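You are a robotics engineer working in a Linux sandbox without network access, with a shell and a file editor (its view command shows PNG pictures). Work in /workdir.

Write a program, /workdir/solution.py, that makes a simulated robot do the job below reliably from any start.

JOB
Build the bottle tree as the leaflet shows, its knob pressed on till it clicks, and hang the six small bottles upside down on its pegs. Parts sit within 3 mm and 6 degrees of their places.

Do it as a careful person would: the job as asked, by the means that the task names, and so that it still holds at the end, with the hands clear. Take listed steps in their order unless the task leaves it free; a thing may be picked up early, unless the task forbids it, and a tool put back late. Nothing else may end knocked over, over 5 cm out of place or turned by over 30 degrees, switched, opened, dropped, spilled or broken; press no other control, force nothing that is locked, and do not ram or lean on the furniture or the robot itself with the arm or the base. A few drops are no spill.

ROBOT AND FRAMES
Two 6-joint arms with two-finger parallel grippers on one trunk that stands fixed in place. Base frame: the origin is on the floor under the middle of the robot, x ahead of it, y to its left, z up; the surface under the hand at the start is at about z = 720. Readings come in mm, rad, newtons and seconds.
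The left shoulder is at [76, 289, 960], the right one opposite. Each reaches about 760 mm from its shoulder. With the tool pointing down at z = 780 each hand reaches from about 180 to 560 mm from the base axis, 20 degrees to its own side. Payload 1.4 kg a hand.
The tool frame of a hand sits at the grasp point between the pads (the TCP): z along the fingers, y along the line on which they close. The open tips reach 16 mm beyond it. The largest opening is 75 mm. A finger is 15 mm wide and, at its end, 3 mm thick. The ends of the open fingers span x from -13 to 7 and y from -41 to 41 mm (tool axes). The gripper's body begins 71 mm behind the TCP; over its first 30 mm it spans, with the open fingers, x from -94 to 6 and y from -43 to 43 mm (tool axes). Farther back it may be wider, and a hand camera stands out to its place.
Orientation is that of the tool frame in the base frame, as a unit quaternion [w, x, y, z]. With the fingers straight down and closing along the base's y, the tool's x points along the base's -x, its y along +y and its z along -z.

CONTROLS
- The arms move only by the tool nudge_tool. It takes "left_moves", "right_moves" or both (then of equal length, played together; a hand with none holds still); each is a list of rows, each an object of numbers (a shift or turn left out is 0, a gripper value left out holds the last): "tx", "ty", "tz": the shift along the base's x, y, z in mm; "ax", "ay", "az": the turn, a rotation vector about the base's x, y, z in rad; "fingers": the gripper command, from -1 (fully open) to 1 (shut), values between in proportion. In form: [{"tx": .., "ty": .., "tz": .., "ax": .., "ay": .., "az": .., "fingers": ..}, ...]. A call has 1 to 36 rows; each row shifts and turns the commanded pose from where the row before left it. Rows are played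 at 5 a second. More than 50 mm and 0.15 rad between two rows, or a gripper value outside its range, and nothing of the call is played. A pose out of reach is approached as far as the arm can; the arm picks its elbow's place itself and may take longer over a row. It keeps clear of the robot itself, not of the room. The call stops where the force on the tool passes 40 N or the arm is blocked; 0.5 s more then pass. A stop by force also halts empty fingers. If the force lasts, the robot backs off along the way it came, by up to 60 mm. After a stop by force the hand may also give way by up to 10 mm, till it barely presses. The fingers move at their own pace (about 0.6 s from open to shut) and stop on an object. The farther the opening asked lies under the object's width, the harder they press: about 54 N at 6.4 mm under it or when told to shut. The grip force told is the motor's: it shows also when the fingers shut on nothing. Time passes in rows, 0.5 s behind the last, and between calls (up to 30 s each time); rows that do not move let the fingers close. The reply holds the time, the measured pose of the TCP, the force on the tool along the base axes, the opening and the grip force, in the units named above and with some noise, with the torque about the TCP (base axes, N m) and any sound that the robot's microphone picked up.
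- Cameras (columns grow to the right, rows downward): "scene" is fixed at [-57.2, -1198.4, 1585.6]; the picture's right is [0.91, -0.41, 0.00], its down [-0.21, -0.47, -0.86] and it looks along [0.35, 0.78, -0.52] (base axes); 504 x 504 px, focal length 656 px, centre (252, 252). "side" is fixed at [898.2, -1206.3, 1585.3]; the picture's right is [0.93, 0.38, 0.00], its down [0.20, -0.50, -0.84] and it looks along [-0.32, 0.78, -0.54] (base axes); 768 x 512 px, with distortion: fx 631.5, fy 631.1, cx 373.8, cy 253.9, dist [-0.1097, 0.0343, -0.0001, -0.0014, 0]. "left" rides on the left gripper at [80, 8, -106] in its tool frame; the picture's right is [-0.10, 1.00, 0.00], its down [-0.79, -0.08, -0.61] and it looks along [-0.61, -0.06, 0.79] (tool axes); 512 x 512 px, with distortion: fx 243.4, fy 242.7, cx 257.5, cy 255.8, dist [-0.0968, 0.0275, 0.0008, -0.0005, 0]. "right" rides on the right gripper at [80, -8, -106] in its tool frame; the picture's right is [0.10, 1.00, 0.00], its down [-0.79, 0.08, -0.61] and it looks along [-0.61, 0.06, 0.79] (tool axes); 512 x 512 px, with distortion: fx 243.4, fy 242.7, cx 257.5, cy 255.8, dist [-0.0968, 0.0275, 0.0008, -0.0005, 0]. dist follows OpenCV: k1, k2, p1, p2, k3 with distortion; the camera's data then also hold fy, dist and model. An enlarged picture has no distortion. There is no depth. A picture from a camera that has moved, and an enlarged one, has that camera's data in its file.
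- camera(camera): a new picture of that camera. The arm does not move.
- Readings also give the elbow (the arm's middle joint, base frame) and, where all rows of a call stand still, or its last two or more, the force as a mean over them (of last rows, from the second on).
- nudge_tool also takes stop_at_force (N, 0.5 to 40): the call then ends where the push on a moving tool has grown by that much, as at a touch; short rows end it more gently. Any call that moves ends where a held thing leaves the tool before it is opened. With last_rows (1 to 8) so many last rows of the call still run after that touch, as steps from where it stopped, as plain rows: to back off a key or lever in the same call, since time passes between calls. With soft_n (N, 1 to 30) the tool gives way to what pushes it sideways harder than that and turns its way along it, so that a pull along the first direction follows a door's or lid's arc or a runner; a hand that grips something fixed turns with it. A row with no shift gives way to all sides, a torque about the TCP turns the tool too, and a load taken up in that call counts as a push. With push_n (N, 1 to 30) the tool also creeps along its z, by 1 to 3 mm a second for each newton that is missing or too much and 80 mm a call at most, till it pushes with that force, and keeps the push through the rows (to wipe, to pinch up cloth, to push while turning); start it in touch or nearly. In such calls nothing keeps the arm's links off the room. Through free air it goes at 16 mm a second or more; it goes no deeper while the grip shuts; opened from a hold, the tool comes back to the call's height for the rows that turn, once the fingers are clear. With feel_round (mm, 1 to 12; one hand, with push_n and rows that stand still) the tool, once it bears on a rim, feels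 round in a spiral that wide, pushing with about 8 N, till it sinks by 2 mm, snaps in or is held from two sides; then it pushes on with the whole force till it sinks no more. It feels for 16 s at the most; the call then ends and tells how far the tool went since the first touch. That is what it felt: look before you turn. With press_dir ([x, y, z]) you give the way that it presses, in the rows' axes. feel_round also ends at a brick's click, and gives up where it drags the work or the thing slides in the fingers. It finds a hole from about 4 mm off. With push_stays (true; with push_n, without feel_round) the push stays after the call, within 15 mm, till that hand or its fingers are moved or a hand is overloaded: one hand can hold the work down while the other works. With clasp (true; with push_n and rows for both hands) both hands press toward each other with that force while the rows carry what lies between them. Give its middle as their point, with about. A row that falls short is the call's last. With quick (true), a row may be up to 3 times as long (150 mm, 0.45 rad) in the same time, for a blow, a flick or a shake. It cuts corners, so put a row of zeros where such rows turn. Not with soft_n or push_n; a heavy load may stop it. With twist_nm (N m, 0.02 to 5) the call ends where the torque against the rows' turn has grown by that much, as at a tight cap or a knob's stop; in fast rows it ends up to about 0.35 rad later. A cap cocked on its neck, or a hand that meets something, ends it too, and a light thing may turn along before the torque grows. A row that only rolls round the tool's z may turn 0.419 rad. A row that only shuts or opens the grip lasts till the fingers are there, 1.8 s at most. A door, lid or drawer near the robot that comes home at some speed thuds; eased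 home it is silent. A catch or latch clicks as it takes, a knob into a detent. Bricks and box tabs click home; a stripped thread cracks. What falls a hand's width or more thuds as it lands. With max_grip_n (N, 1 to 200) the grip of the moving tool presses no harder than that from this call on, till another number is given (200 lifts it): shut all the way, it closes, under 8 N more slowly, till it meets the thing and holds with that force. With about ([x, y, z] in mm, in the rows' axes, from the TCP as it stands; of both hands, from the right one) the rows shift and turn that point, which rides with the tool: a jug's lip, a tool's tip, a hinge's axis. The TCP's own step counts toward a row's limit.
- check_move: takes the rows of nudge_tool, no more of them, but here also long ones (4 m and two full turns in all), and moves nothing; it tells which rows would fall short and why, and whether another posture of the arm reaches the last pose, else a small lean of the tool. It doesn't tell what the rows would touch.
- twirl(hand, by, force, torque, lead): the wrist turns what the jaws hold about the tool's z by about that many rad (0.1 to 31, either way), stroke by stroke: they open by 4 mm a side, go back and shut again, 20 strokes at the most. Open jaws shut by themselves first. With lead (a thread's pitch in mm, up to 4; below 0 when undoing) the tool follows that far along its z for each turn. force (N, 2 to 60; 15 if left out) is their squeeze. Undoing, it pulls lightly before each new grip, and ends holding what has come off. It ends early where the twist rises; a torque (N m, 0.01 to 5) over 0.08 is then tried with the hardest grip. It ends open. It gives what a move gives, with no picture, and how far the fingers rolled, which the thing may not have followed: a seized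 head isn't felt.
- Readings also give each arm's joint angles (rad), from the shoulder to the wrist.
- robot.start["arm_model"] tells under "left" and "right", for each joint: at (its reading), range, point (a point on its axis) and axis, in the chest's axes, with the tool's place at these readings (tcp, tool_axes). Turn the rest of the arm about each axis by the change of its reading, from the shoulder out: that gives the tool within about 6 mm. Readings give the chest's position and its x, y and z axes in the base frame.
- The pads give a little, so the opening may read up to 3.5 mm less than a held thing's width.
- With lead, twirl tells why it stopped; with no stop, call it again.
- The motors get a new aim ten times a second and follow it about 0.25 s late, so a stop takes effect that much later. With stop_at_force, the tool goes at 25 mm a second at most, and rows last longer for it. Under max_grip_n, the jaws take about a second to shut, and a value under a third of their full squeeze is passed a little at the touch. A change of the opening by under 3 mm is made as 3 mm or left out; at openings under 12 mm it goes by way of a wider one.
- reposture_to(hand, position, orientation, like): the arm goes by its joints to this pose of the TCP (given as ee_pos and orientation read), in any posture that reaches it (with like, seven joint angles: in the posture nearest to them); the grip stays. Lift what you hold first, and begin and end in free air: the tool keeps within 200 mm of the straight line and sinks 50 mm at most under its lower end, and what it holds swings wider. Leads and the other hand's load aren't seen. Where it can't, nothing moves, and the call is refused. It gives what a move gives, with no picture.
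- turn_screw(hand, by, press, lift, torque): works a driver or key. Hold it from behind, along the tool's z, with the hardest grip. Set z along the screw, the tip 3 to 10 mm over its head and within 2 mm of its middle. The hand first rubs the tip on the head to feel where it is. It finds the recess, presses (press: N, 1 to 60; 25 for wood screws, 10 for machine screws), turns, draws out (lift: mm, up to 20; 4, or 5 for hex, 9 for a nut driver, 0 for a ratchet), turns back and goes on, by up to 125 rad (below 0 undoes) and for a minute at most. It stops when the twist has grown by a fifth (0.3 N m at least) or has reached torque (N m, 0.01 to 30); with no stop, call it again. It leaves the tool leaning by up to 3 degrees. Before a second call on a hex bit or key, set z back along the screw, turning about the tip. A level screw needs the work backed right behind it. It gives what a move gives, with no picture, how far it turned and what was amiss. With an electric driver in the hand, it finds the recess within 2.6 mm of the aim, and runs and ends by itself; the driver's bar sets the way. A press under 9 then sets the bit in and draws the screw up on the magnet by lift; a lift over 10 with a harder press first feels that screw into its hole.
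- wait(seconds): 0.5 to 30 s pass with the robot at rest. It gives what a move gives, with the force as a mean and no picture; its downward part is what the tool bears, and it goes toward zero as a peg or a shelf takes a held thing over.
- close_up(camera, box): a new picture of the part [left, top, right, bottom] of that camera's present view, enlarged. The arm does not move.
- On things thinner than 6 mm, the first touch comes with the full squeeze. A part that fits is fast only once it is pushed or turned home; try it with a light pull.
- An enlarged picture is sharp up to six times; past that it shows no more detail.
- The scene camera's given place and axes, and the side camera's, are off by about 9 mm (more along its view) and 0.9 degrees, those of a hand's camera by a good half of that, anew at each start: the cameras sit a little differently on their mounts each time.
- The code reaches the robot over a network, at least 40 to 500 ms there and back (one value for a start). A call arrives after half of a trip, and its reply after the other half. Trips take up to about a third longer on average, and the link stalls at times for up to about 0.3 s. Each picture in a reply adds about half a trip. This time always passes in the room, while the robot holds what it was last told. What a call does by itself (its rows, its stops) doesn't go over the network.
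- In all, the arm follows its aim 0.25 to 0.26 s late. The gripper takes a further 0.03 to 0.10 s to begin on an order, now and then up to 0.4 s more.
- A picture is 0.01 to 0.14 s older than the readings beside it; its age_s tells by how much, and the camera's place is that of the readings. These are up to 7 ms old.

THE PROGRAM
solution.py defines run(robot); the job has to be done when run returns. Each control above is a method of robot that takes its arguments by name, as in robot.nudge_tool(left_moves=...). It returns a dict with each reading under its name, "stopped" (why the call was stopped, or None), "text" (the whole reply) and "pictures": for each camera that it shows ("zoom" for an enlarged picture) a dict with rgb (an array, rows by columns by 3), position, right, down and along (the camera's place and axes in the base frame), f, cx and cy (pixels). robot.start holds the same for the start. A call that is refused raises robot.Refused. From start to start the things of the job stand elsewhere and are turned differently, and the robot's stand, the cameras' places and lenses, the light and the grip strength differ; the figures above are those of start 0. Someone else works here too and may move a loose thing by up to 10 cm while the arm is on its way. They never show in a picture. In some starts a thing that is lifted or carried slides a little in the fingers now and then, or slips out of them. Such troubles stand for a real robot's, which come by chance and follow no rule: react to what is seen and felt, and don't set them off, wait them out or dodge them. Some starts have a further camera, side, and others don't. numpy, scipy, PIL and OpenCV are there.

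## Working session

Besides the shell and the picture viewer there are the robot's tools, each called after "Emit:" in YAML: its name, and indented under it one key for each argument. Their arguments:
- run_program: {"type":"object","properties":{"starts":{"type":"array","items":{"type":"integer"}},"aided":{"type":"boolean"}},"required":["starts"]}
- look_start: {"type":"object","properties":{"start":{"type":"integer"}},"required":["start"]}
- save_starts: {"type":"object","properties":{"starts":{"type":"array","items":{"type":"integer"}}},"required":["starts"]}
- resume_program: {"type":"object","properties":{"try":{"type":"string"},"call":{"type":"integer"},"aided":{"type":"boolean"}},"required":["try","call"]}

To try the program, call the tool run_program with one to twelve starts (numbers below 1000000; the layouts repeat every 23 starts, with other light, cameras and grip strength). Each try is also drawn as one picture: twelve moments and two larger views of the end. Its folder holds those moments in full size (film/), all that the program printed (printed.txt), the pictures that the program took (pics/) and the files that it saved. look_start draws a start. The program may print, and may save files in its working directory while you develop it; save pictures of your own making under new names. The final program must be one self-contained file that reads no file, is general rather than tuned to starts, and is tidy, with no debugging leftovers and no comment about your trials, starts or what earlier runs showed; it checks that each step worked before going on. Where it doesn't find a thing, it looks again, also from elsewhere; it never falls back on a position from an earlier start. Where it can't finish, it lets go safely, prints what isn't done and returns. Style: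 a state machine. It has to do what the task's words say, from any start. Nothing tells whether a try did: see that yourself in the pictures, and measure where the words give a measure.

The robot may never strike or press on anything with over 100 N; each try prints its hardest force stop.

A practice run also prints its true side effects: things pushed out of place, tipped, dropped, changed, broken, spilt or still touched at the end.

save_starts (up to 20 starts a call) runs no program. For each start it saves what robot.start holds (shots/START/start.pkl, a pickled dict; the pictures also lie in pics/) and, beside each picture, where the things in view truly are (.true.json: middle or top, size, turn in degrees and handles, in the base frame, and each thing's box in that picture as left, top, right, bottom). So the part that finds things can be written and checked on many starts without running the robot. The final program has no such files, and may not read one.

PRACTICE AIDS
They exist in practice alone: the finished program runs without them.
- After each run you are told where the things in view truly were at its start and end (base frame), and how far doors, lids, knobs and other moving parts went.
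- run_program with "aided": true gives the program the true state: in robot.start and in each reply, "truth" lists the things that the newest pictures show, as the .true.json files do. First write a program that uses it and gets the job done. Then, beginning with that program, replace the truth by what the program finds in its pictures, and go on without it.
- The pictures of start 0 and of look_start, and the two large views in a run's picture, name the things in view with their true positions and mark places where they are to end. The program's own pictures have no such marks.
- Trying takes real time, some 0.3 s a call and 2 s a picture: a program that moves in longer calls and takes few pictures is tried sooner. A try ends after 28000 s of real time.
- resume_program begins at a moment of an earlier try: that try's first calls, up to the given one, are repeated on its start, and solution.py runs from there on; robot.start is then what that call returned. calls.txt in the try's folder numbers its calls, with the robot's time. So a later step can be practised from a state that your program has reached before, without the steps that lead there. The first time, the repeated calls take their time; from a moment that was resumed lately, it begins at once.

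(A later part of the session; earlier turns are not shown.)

```bash
cd /workdir; cat /tmp/bash_jobs.1000/0931c72f978c/rc; cut -c1-200 tmp/o1.txt; cut -c1-200 tmp/o2.txt; wc -l src/*
```

```text
0 l. l. r. l. l. r. r. T r. r>. T r>. l>. r>. T r>. T r>. inspect 921 18s
1 l. l. l. r. T l. l. l. T l. l>. r>. T r>. r>. T r>. T r>. inspect 945 20s
2 r. l. l. l. T l. l. T l. T l. r>. T r>. T r>. r>. T r>. T T r>. inspect 1046 20s
3 l. l. r. l. l. l. r. T l. r>. l>. T r>. r>. T r>. T r>. inspect 935 18s
4 l. l. l. r. r. r. r. T l. r>. r>. T r>. r>. T r>. T r>. inspect 922 16s
5 gath l put_ l. l. l. l. r. l. l. T l. r>. r>. T r>. r>. r>. T r>. inspect 954 13s
6 l. l. l. l. T l. l. l. T l. r>. r>. T r>. r>. T r>. T r>. inspect 867 13s
7 l. l. r. l. l. r. r. T l. r>. l>. T r>. r>. T r>. T r>. inspect 924 17s
8 l. l put_ r. r. l. l. l. r. T l. r>. T r>. T r>. r>. T r>. T r>. inspect 1065 25s
9 l. l. l. l. l. l. l. l. l>. r>. r>. l>. r>. T r>. inspect 859 8s
10 l. l. r. r. l. l. l. r. r>. T r>. T T r>. r>. T r>. T r>. inspect 981 18s
12 l. l. r. l. l. l. r. T l. r>. T r>. T l>. r>. T r>. T r>. inspect 997 21s
13 gath r put_ gath r put_ r. l. r. r. r. l. r. T l. r>. T r>. T r>. r>. l>. T r>. inspect 989 15s
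14 l. l. r. l. r. l. l. T l. r>. l>. T r>. r>. l>. T r>. inspect 835 13s
15 l. l. l. l. T l. l. l. T l. r>. l>. T r>. r>. l>. T r>. inspect 805 12s
16 l. l. l. l. r. l. l. T l. r>. l>. T r>. r>. T r>. T r>. inspect 900 14s
17 l. l. r. l. l. r. r. l. r>. l>. T r>. r>. r>. T r>. inspect 997 15s
18 l. l. r. l. T l. l. r. T l. r>. l>. T r>. r>. T r>. T r>. inspect 929 19s
19 l. l. r. l. l. l. l. T l. r>. T r>. T r>. r>. T r>. T r>. inspect 962 14s
20 r. r. r. l. l. l. r. T r. r>. T r>. T r>. r>. T r>. T r>. inspect 995 17s
21 l. l. l. l. r. l. l. T l. r>. l>. T r>. r>. T r>. T r>. inspect 900 11s
22 l. l. l. l. T l. l. l. T l. l>. r>. T r>. r>. l>. T r>. inspect 797 9s
   175 src/1_geometry.py
   264 src/2_shapes.py
   158 src/3_belief.py
   299 src/4_vision.py
   317 src/5_eyes.py
   238 src/6_arms.py
   505 src/7_planner.py
   561 src/8_job.py
   219 src/debug.py
  2736 totalcat: /tmp/bash_jobs.1000/0931c72f978c/rc: No such file or directory
```

```bash
cd /workdir; cat src/8_job.py
```

```text
# ------------------------------------------------------------------------------------------ job

FIRST_LOOKOUTS = [(270, 190, 1060, -30, 78, 0), (330, 250, 1030, -45, 45, -30), (350, 350, 1050, 10, 68, 0)]
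MORE_LOOKOUTS = [(430, 200, 1090, -10, 58, 0), (420, 450, 1050, 25, 60, 0), (300, 420, 1030, 45, 80, 0)]
ENTRY_GAP, ENTRY_DEPTH = 7.0, 6.5
HOME, NEARLY_HOME, IN_LINE, BESIDE = 1.0, 2.2, 6.0, 11.0
EASY_REACH = 740.0
PATIENCE, MOST_TURNS, MOST_GATHERED = 10, 8, 4


class Job:
    """The state machine. Each state is a method that returns the next one."""

    def __init__(self, robot):
        self.arms = Arms(robot)
        self.belief = self.arms.belief
        self.eyes = Eyes(robot, self.arms)
        self.foot, self.holder, self.tier = [self.new_body(shape) for shape in (FOOT, HOLDER, TIER)]
        self.bottles = [self.new_body(BOTTLE) for _ in range(6)]
        self.knob = self.new_body(KNOB)
        self.pegs = [self.new_body(PEG) for _ in HOLES]
        self.planner = Planner(self.belief, self.foot)
        self.motion = Motion(self.arms, self.planner)
        self.steps = {'the upper tier': [Seat(KINDS[TIER], self.foot, shift(z=COLUMN_TOP - 0.5) @ spin(2, 60 * DEG))],
                      'the knob': [Seat(KINDS[KNOB], self.tier, shift(z=TIER_TOP))]}
        for name, shape, depth in (('pegs', PEG, SOCKET_DEPTH), ('bottles', BOTTLE, 0)):
            for level, owner, sockets in (('lower', self.foot, FOOT_SOCKETS), ('upper', self.tier, TIER_SOCKETS)):
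                self.steps[f'the {level} {name}'] = [Seat(KINDS[shape], owner, socket @ shift(z=-depth))
                                                     for socket in sockets]
        self.sought = [self.foot, self.holder, self.tier, *self.bottles, self.knob]
        self.views, self.ways_out, self.setbacks = [], {}, []
        self.turns = self.gathered = 0
        self.pick = self.fitting = None
        self.unchecked = False

    def new_body(self, shape):
        return self.belief.add(shape, HERE, np.eye(6))

    def run(self):
        state = self.begin
        while state:
            state = self.step(state)

    def step(self, state):
        try:
            return state()
        except Setback as setback:
            self.setbacks += [str(setback)] * setback.weight
            return self.recover if len(self.setbacks) < PATIENCE else self.give_up

    # What the states share.

    @property
    def part(self):
        return self.pick.part

    @property
    def seats(self):
        return [seat for step in self.steps.values() for seat in step]

    def lineage(self, body):
        return self.lineage(body.parent) + [body] if isinstance(body, Body) else []

    def doubt(self, *bodies):
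        """These things, and what they stand on, have to be looked for."""
        doubted = {*self.sought, *(link for body in bodies for link in self.lineage(body))}
        self.sought = [body for body in self.belief.bodies if body in doubted]

    def expect(self, hand, *bodies):
        """Makes sure that things are in their places: by a hand's camera, or else by all of them."""
        fits, views = self.eyes.look(hand, *bodies), []
        for body in bodies:
            if body not in fits or fits[body].quality < GOOD_FIT or fits[body].surprise > 25:
                views = views or self.eyes.all_round()
                if not self.is_there(body, views):
                    self.doubt(body)
                    raise Setback(f'the {body.shape.name} is not where it was')

    def is_there(self, body, views):
        """A part that no camera can see is taken to be there if what it sits on is."""
        seen = self.eyes.confirm(body, views)
        return self.is_there(body.parent, views) if seen is None and isinstance(body.parent, Body) else seen

    def take(self, pick):
        """Goes to a part and closes the fingers on it."""
        hand, part, motion, belief = pick.hand, pick.part, self.motion, self.belief

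        def tool_at(back):
            return belief.pose(part) @ pick.grasp @ shift(z=-np.asarray(back, float))

        def expect_within(distance):
            before = tool_at(0)
            self.expect(hand, part)
            if norm((tool_at(0) - before)[:3, 3]) > distance:
                raise Setback(f'the {part.shape.name} has moved')

        motion.travel(hand, motion.joints(hand, tool_at(BACK_OFF)), pick.hold.opening)
        expect_within(20)
        self.ways_out[hand] = tool_at(BACK_OFF), pick.hold.opening
        short = 17 * pick.hold.tight
        motion.sweep(hand, tool_at([55, 25, short]), CAREFUL)
        fits = self.eyes.look_closely(hand, part, part.shape.solids[0, 6] + 10, self.lineage(part))
        if part in fits and (fits[part].quality < FAIR_FIT or fits[part].surprise > 45):
            expect_within(6)
        motion.trim(hand, tool_at(short), HERE, np.array([0.5, 1, 0.5, 30, 15, 30]), 1.5)
        if short:
            motion.slide(hand, tool_at(0), SLOW, free=False)
        if norm((tool_at(0) - belief.pose(hand))[:3, 3]) > 9:
            raise Setback(f'the fingers do not get round the {part.shape.name}')
        self.arms[hand].set_fingers(0)
        if abs(self.arms[hand].opening - pick.hold.width + 1) > 4:
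            self.doubt(part)
            raise Setback(f'the fingers missed the {part.shape.name}')

    def seize(self, pick):
        """The part now moves with the hand, whose pads have centred the round stem that they hold."""
        belief, hand, part = self.belief, pick.hand, pick.part
        self.pick = pick
        belief.attach(part, hand)
        self.arms[hand].load = KINDS[part.shape].mass
        to_part = adjoint(inverse(part.local))
        belief.loosen(part, to_part @ spread(0.7, 2, 0.7, 0.04, 0.015, 0.04) @ to_part.T)
        stem = min(carry_solids(part.local, part.shape.solids),
                   key=lambda solid: abs(2 * solid[6] - pick.hold.width) + 0.2 * norm(solid[:3]))
        level = unit(stem[3:6] * (1, 0, 1))
        levelled = pose_of_step(np.r_[0, 0, 0, np.cross(stem[3:6], level)])
        T = shift(y=-carry(levelled, stem[:3])[1]) @ levelled @ part.local
        rows = np.array([[0, 1 / 0.4, 0, 0, 0, 0], [0, 0, 0, *np.cross(level, (0, 1, 0)) / 0.01]]) @ adjoint(T)
        belief.fuse(hand, part, T, rows.T @ rows)

    def leave(self, hand):
        """Takes a hand out of a narrow place by its way out, which may begin with opening."""
        goal, opening = self.ways_out[hand]
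        if opening:
            self.arms[hand].load = 0.0
            self.arms[hand].relax()
            self.arms[hand].set_fingers(opening)
        del self.ways_out[hand]
        self.motion.slide(hand, goal, CAREFUL, free=False)

    def let_go(self, hand, opening):
        self.ways_out[hand] = self.belief.pose(hand) @ shift(z=-BACK_OFF), opening
        self.leave(hand)

    def seat_at(self, out):
        """Where the tip of the part belongs when it is so far out of its seat."""
        return self.belief.pose(self.fitting.seat.owner) @ self.fitting.frame @ shift(z=out)

    def tip(self):
        return self.part.local @ self.fitting.seat.kind.tip

    def tool_at(self, out):
        return self.seat_at(out) @ inverse(self.tip())

    def miss(self):
        """The step from the seat to the tip of the part."""
        return step_of_pose(inverse(self.seat_at(0)) @ self.belief.pose(self.part.parent) @ self.tip())

    def landmarks(self):
        return [body for body in self.belief.riders(self.foot) if not is_hung(body)]

    def target(self):
        """What the part goes onto: for a bottle that is a peg, else the owner of its seat."""
        if self.part.shape is not BOTTLE:
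            return self.fitting.seat.owner
        return min(self.belief.things(PEG), key=lambda peg: norm((self.belief.pose(peg) - self.seat_at(-SOCKET_DEPTH))[:3, 3]))

    def look_at_entry(self, all_round=False):
        hand = self.pick.hand
        points = carry(self.seat_at(self.fitting.seat.kind.depth), np.outer((-30, 45), UP))
        cameras = [OTHER[hand], *self.eyes.fixed] * all_round + [hand]
        views = [view for camera in cameras if (view := self.eyes.close_up(camera, points, 25))]
        self.eyes.settle(self.part, views)
        for view in views:
            self.eyes.observe(view, self.landmarks() + [self.part])
        return views

    def jostled(self, by=0.0):
        """The tree stands loose and its tier has play, so both give way to what is set on them."""
        self.belief.loosen(self.foot, table_doubt(FOOT, self.foot.local, 1.2 + 0.7 * by, 0.015 + by / 200))
        if self.tier.parent is self.foot:
            across, _, tilt, turn = KINDS[TIER].play
            middle = min(self.seats[0].frame @ KINDS[TIER].spins, key=lambda T: np.abs(T - self.tier.local).sum())
            self.belief.rattle(self.tier, middle, [across, across, 2 * across, tilt, tilt, turn])

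    def watch(self, all_round=False):
        """The miss after the part has touched the tree; a wide one is looked at from all sides."""
        self.jostled(norm(self.miss()[:2]))
        self.belief.loosen(self.part, grip_doubt(self.part, 0.3, 0.008))
        self.look_at_entry(all_round)
        if norm(self.miss()[:2]) > IN_LINE and not all_round:
            return self.watch(all_round=True)
        return self.miss()

    def is_on_seat(self, least):
        """Whether the part in the hand has gone so far onto its seat."""
        return (self.fitting and self.part.parent == self.fitting.hand and norm(self.miss()[:2]) < BESIDE
                and -10 < self.miss()[2] < self.fitting.seat.kind.depth - least)

    def would_stay(self):
        """Such a part is never pulled back, since that could take the tree along."""
        return self.fitting and self.is_on_seat(self.fitting.seat.kind.stays)

    def clicked(self):
        return self.pick and self.part is self.knob and 'snap' in self.arms.heard

    def outlying(self):
        return [bottle for bottle in self.belief.things(BOTTLE) if self.gathered < MOST_GATHERED and min(
            norm((self.belief.pose(bottle)[:3, 3] - shoulder)[:2]) for shoulder in SHOULDER.values()) > EASY_REACH]

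    def undone(self):
        return [name for name, step in self.steps.items() if not all(seat.part for seat in step)]

    # The states that find things.

    def begin(self):
        """Gathers pictures from high over the table."""
        for lookout in FIRST_LOOKOUTS:
            for hand, arm in self.arms.items():
                if arm.aim_known:
                    self.views.append(self.eyes.picture(hand))
                    arm.follow(paced(hand, [arm.q, stance(hand, *lookout)], BRISK))
                else:
                    arm.jump_to(stance(hand, *lookout))
        for view in self.views[:2]:
            self.eyes.match_fingers(view)
        return self.survey

    def survey(self):
        """Seeks what is missing, from one place after another."""
        eyes, views = self.eyes, self.views
        self.views = []
        for lookout in (None, *MORE_LOOKOUTS, *FIRST_LOOKOUTS):
            hands = [hand for hand in SIDE if lookout is None or self.go_to_lookout(hand, lookout)]
            views = [eyes.picture(camera) for camera in eyes.fixed] + [
                view for view in views if view.camera in SIDE] + [eyes.picture(hand) for hand in hands]
            self.sought = [body for body in self.sought if not self.locate(body, views)]
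            if not self.sought:
                break
        for body in self.sought:
            self.lose(body)
        self.sought = []
        return self.choose

    def go_to_lookout(self, hand, lookout):
        q = stance(hand, *lookout)
        if self.belief.held(hand) or not self.planner.allows(hand, tool_pose(hand, q), OPEN, TRAVEL_MARGIN):
            return False
        self.motion.travel(hand, q)
        return True

    def locate(self, body, views):
        if (body.known and self.is_there(body, views)) or body.parent in SIDE:
            body.misses = 0
            return True
        nests = [(self.holder, hole) for hole in HOLES if body.shape is PEG and self.holder.known]
        if not self.eyes.find(body, views, nests, may_lie=self.pick and body.shape in KINDS):
            return False
        self.unseat(body)
        if body is self.holder and not self.belief.things(PEG):
            for peg, hole in zip(self.pegs, HOLES):
                self.belief.put(peg, body, hole, NEST_DOUBT)
        return True

    def unseat(self, body):
        for seat in self.seats:
            if seat.part is body:
                seat.part = None

    def lose(self, body):
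        self.unseat(body)
        body.known, body.parent = False, None

    # The states that do the work.

    def choose(self):
        """Decides what comes next, in the order of the leaflet."""
        belief, planner = self.belief, self.planner
        in_hand = self.pick and self.part.parent in SIDE
        if not in_hand:
            self.eyes.look(self.eyes.fixed[0])
        self.doubt(*(body for body in belief.things() if body.misses > 1 and body.parent not in SIDE))
        if self.sought:
            return self.survey
        if self.unchecked and self.fitting.seat.part:
            return self.check
        self.unchecked = False
        if not self.undone():
            return self.inspect
        seats = [seat for seat in self.steps[self.undone()[0]] if not seat.part]
        shape, tree = seats[0].kind.shape, belief.riders(self.foot)
        parts = [body for body in belief.things(shape) if body not in tree]
        if in_hand and self.part not in parts:
            return self.put_down
        if not parts or not self.foot.known:
            self.doubt(*(body for body in belief.bodies if body.shape and not body.known))
            raise Setback(f'the {(shape if self.foot.known else FOOT).name} is not to be seen', weight=4)
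        if in_hand:
            picks = [(0, replace(self.pick, grasp=inverse(self.part.local)))]
        elif shape is TIER and self.outlying():
            return self.gather
        else:
            picks = planner.picks(planner.order(parts))
        may_turn = self.tier in tree and self.turns < MOST_TURNS
        self.pick, self.fitting = planner.route(picks, seats, np.arange(-180, 181, 15) * DEG if may_turn else np.zeros(1))
        if self.fitting and self.fitting.turn and (in_hand or not planner.touches_tray(self.part)):
            return self.turn
        if not in_hand:
            return self.fetch
        if not self.fitting:
            return self.put_down
        return self.approach if self.fitting.hand == self.pick.hand else self.hand_over

    def gather(self):
        """Before the tree grows in the way, brings in a bottle at the edge of reach, or one that bars it."""
        place = self.belief.pose(self.outlying()[0])[:3, 3]
        bottles = sorted(self.belief.things(BOTTLE), key=lambda bottle: norm(self.belief.pose(bottle)[:3, 3] - place))
        self.gathered += 1
        self.pick = self.planner.picks([[bottle] for bottle in bottles])[0][1]
        return self.fetch

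    def turn(self):
        """Turns the tree by its tier, to bring a seat within reach."""
        belief, motion = self.belief, self.motion
        self.turns += 1
        if self.part.parent in SIDE:
            motion.park(self.part.parent)
        pick, motions = self.planner.turning(self.tier, self.fitting.turn)
        hand, planned = pick.hand, belief.pose(self.foot)[:3, 3]
        motion.park(OTHER[hand])
        self.take(pick)
        before, since = belief.pose(hand), shift(*belief.pose(self.foot)[:3, 3] - planned)
        try:
            motion.sweep(hand, shift(z=-2) @ since @ motions @ inverse(since) @ before, (18.0, 0.1), free=False)
            self.arms[hand].relax()
        finally:
            moved = belief.pose(hand) @ inverse(before)
            middle = carry(moved @ belief.pose(self.tier), TIER_TOP * UP)
            self.foot.local = shift(*middle[:2], TABLE) @ spin(2, yaw_of(self.foot.local) + yaw_of(moved))
            belief.loosen(self.foot, table_doubt(FOOT, self.foot.local, 3, 0.06))
            self.ways_out[hand] = belief.pose(hand) @ shift(z=-BACK_OFF), pick.hold.opening
        self.leave(hand)
        self.expect(hand, self.foot)
        return self.choose

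    def fetch(self):
        hand = self.pick.hand
        self.motion.park(OTHER[hand])
        self.planner.failed.append((hand, self.part, self.pick.hold))
        self.take(self.pick)
        self.planner.failed.clear()
        self.seize(self.pick)
        self.ways_out[hand] = self.pick.hold.lifted(self.belief.pose(hand)), None
        self.leave(hand)
        return self.choose

    def hand_over(self):
        """A part changes hands if it cannot be set in as it was taken, as a bottle held by its neck."""
        return self.choose if self.pass_on([self.fitting.hold, *self.fitting.seat.kind.fitting]) else self.put_down

    def pass_on(self, holds):
        """Gives the part to the other hand, in the first of the holds that there is room for."""
        giver, opening = self.pick.hand, self.pick.hold.opening
        for q, pick in filter(None, (self.planner.meeting(self.pick, hold) for hold in holds)):
            self.motion.park(pick.hand)
            self.motion.travel(giver, q)
            self.take(pick)
            self.seize(pick)
            del self.ways_out[pick.hand]
            self.let_go(giver, opening)
            return True
        return False

    def approach(self):
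        """Brings the part before its seat, and looks at the two from all sides."""
        hand, kind, motion = self.pick.hand, self.fitting.seat.kind, self.motion
        motion.park(OTHER[hand])
        motion.travel(hand, motion.joints(hand, self.tool_at(kind.depth + STAND_OFF)))
        self.expect(hand, self.fitting.seat.owner, self.part)
        if norm(self.miss()[:2]) > 25:
            raise Setback(f'the tree or the {kind.shape.name} has moved')
        self.ways_out[hand] = self.tool_at(kind.depth + STAND_OFF), None
        motion.slide(hand, self.tool_at(kind.depth + 12), SLOW)
        fits = self.eyes.fits(self.target(), self.look_at_entry(all_round=True))
        if fits and max(fit.quality for _, fit, _ in fits) < FAIR_FIT:
            self.belief.loosen(self.foot, table_doubt(FOOT, self.foot.local, 5, 0.2))
            self.doubt(self.target())
            raise Setback(f'the {self.target().shape.name} is not where it was')
        self.arms.heard = ''
        return self.enter

    def enter(self):
        """Aims the part and pecks at the seat till it finds its way in."""
        hand, kind, motion = self.pick.hand, self.fitting.seat.kind, self.motion
        weights = np.array([1, 1, 0.3, 35, 35, 25 if kind.shape.period else 5])

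        def move_tip(out):
            tool = self.belief.pose(hand)
            motion.slide(hand, shift(*(self.seat_at(out) - tool @ self.tip())[:3, 3]) @ tool, SLOW, free=False)

        for _ in range(4):
            for _ in range(2):
                motion.trim(hand, self.seat_at(kind.depth + ENTRY_GAP), self.tip(), weights, 0.9)
                self.look_at_entry()
                if norm(self.miss()[:2]) < 1.2:
                    break
            move_tip(kind.depth - ENTRY_DEPTH)
            miss = self.watch()
            if miss[2] < kind.depth - 2.5 and norm(miss[:2]) < IN_LINE:
                return self.feed
            move_tip(kind.depth + 12)
            self.watch(all_round=True)
        raise Setback(f'the {kind.shape.name} does not go onto its seat')

    def feed(self):
        """Moves the part along its seat in growing strides, for as long as it goes freely."""
        goal, stride = self.fitting.seat.kind.depth - ENTRY_DEPTH, 5
        while goal > 0 and (miss := self.miss())[2] < goal + 1.8 and norm(miss[:2]) < 4:
            goal = max(miss[2] - stride, -1)
            self.motion.slide(self.pick.hand, self.tool_at(goal), SLOW if stride < 20 else CAREFUL, free=False)
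            stride = min(2 * stride, 30)
        return self.press

    def press(self):
        """Presses the part home, harder each time that it does not give.

        Twisting eases a tight fit, and a force steeper than the seat keeps the tree from sliding.
        """
        hand, kind = self.pick.hand, self.fitting.seat.kind
        forces, out, gain = list(kind.forces), self.miss()[2], 0.0
        while forces:
            rows = np.arange(1, 21 if out > NEARLY_HOME and kind.twist else 11)
            twists = spin(2, kind.twist * (out > HOME) * np.sin(rows * np.pi / 5))
            tips = self.seat_at((out - rows / len(rows) * np.clip(gain, 1, max(5, kind.depth / 5))).clip(-1))
            roomy = self.planner.allows(hand, tips @ twists @ inverse(self.tip()), self.pick.hold.width, LEAST_MARGIN)
            twists[~roomy] = HERE
            self.motion.press(hand, tips @ twists @ inverse(self.tip()), self.tip(),
                              -forces[0] * unit(tips[0, :3, 2] + 0.7 * UP))
            if self.clicked():
                return self.release
            miss = self.watch()
            out, gain = miss[2], out - miss[2]
            if norm(miss[:2]) > BESIDE:
                break
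            if self.part is not self.knob and out < (HOME if gain > 0.5 else NEARLY_HOME):
                return self.release
            if gain < 3:
                del forces[0]
        if self.would_stay():
            return self.release
        raise Setback(f'the {kind.shape.name} does not go home')

    def release(self):
        seat, part = self.fitting.seat, self.part
        across, along, tilt, turn = seat.kind.play
        local = self.fitting.sitting(0 if part.shape is BOTTLE else max(self.miss()[2], 0))
        self.pick.grasp = inverse(part.local)
        self.jostled()
        to_part = adjoint(seat.kind.tip)
        self.belief.put(part, seat.owner, local, to_part @ spread(across, across, along, tilt, tilt, turn) @ to_part.T)
        seat.part, self.unchecked = part, True
        self.let_go(self.pick.hand, self.pick.hold.opening)
        return self.check

    def check(self):
        """Sees that the part sits home by itself."""
        hand, part = self.pick.hand, self.part
        self.expect(hand, part)
        if part is self.knob and not self.clicked():
            return self.regrip
        if part.shape in (TIER, PEG):
            for camera in (OTHER[hand], hand):
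                self.eyes.look_closely(camera, part, 35, self.landmarks())
            if self.miss()[2] > NEARLY_HOME:
                return self.regrip
        self.setbacks, self.turns, self.unchecked = [], 0, False
        return self.choose

    def regrip(self):
        self.setbacks += [f'the {self.part.shape.name} stands proud of its seat'] * 2
        if len(self.setbacks) >= PATIENCE:
            self.unseat(self.part)
            return self.give_up
        self.take(self.pick)
        self.unseat(self.part)
        self.seize(self.pick)
        self.ways_out[self.pick.hand] = self.tool_at(self.fitting.seat.kind.depth + STAND_OFF), None
        return self.press

    def put_down(self):
        """Leaves the part on the table, where either hand can take it anew."""
        self.setbacks.append(f'the {self.part.shape.name} cannot be brought to its place')
        self.set_down()
        self.expect(self.pick.hand, self.part)
        return self.choose if len(self.setbacks) < PATIENCE else self.give_up

    def set_down(self):
        part, motion, kind = self.part, self.motion, KINDS[self.part.shape]
        if self.pick.hold in kind.fitting and self.pick.hold not in kind.resting:
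            self.pass_on(kind.resting)
        spots = (self.planner.free_spot(self.pick, rest) for rest in (*kind.rests, *shift(z=12) @ part.shape.falls))
        hand, place = self.pick.hand, next((spot for spot in spots if spot is not None), None)
        if place is None:
            raise Setback(f'there is no room to put the {part.shape.name} down')
        motion.park(OTHER[hand])
        motion.travel(hand, motion.joints(hand, shift(z=LIFT) @ place @ inverse(part.local)))
        self.eyes.look(hand, part)
        self.ways_out[hand] = self.belief.pose(hand), None
        motion.slide(hand, shift(z=-2) @ place @ inverse(part.local), SLOW, free=False)
        self.belief.put(part, None, place, table_doubt(part.shape, place, 4, 0.05))
        self.let_go(hand, self.pick.hold.opening)

    # The states that end a setback, or the job.

    def recover(self):
        """Sees what the hands still hold, and gets them into the open."""
        for arm in self.arms.values():
            if not arm.aim_known:
                arm.jump_to(arm.q)
        if self.pick and self.part.parent in SIDE:
            slipped = self.arms[self.pick.hand].opening < 0.45 * self.pick.hold.width
            if self.is_on_seat(0) and (slipped or self.clicked()):
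                return self.release
            if self.would_stay():
                return self.press
            if slipped:
                self.arms[self.pick.hand].load = 0.0
                self.lose(self.part)
                self.doubt(self.part, *(body for body in self.belief.things() if body.parent is None))
        for hand in list(self.ways_out):
            self.leave(hand)
        return self.choose

    def inspect(self):
        """A last look from all sides, with the hands clear."""
        for hand in SIDE:
            self.motion.park(hand)
        views = self.eyes.all_round()
        self.doubt(*(body for body in (self.foot, self.tier, self.knob, *self.bottles) if not self.is_there(body, views)))
        if self.sought:
            raise Setback('a part is no longer on the tree', weight=3)
        print('The bottle tree is built and the six bottles hang on it.')

    def give_up(self):
        """Lets go where nothing can fall, and tells what is missing."""
        print(f'Not done: {", ".join(self.undone()) or "the last check"}; {self.setbacks[-1]}.')
        for _ in range(3):
            try:
                if self.recover() in (self.release, self.press):
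                    self.release()
                if self.pick and self.part.parent in SIDE:
                    self.set_down()
                for hand in SIDE:
                    self.motion.park(hand)
                return
            except Setback as setback:
                print(f'While letting go: {setback}.')


def run(robot):
    Job(robot).run()
```

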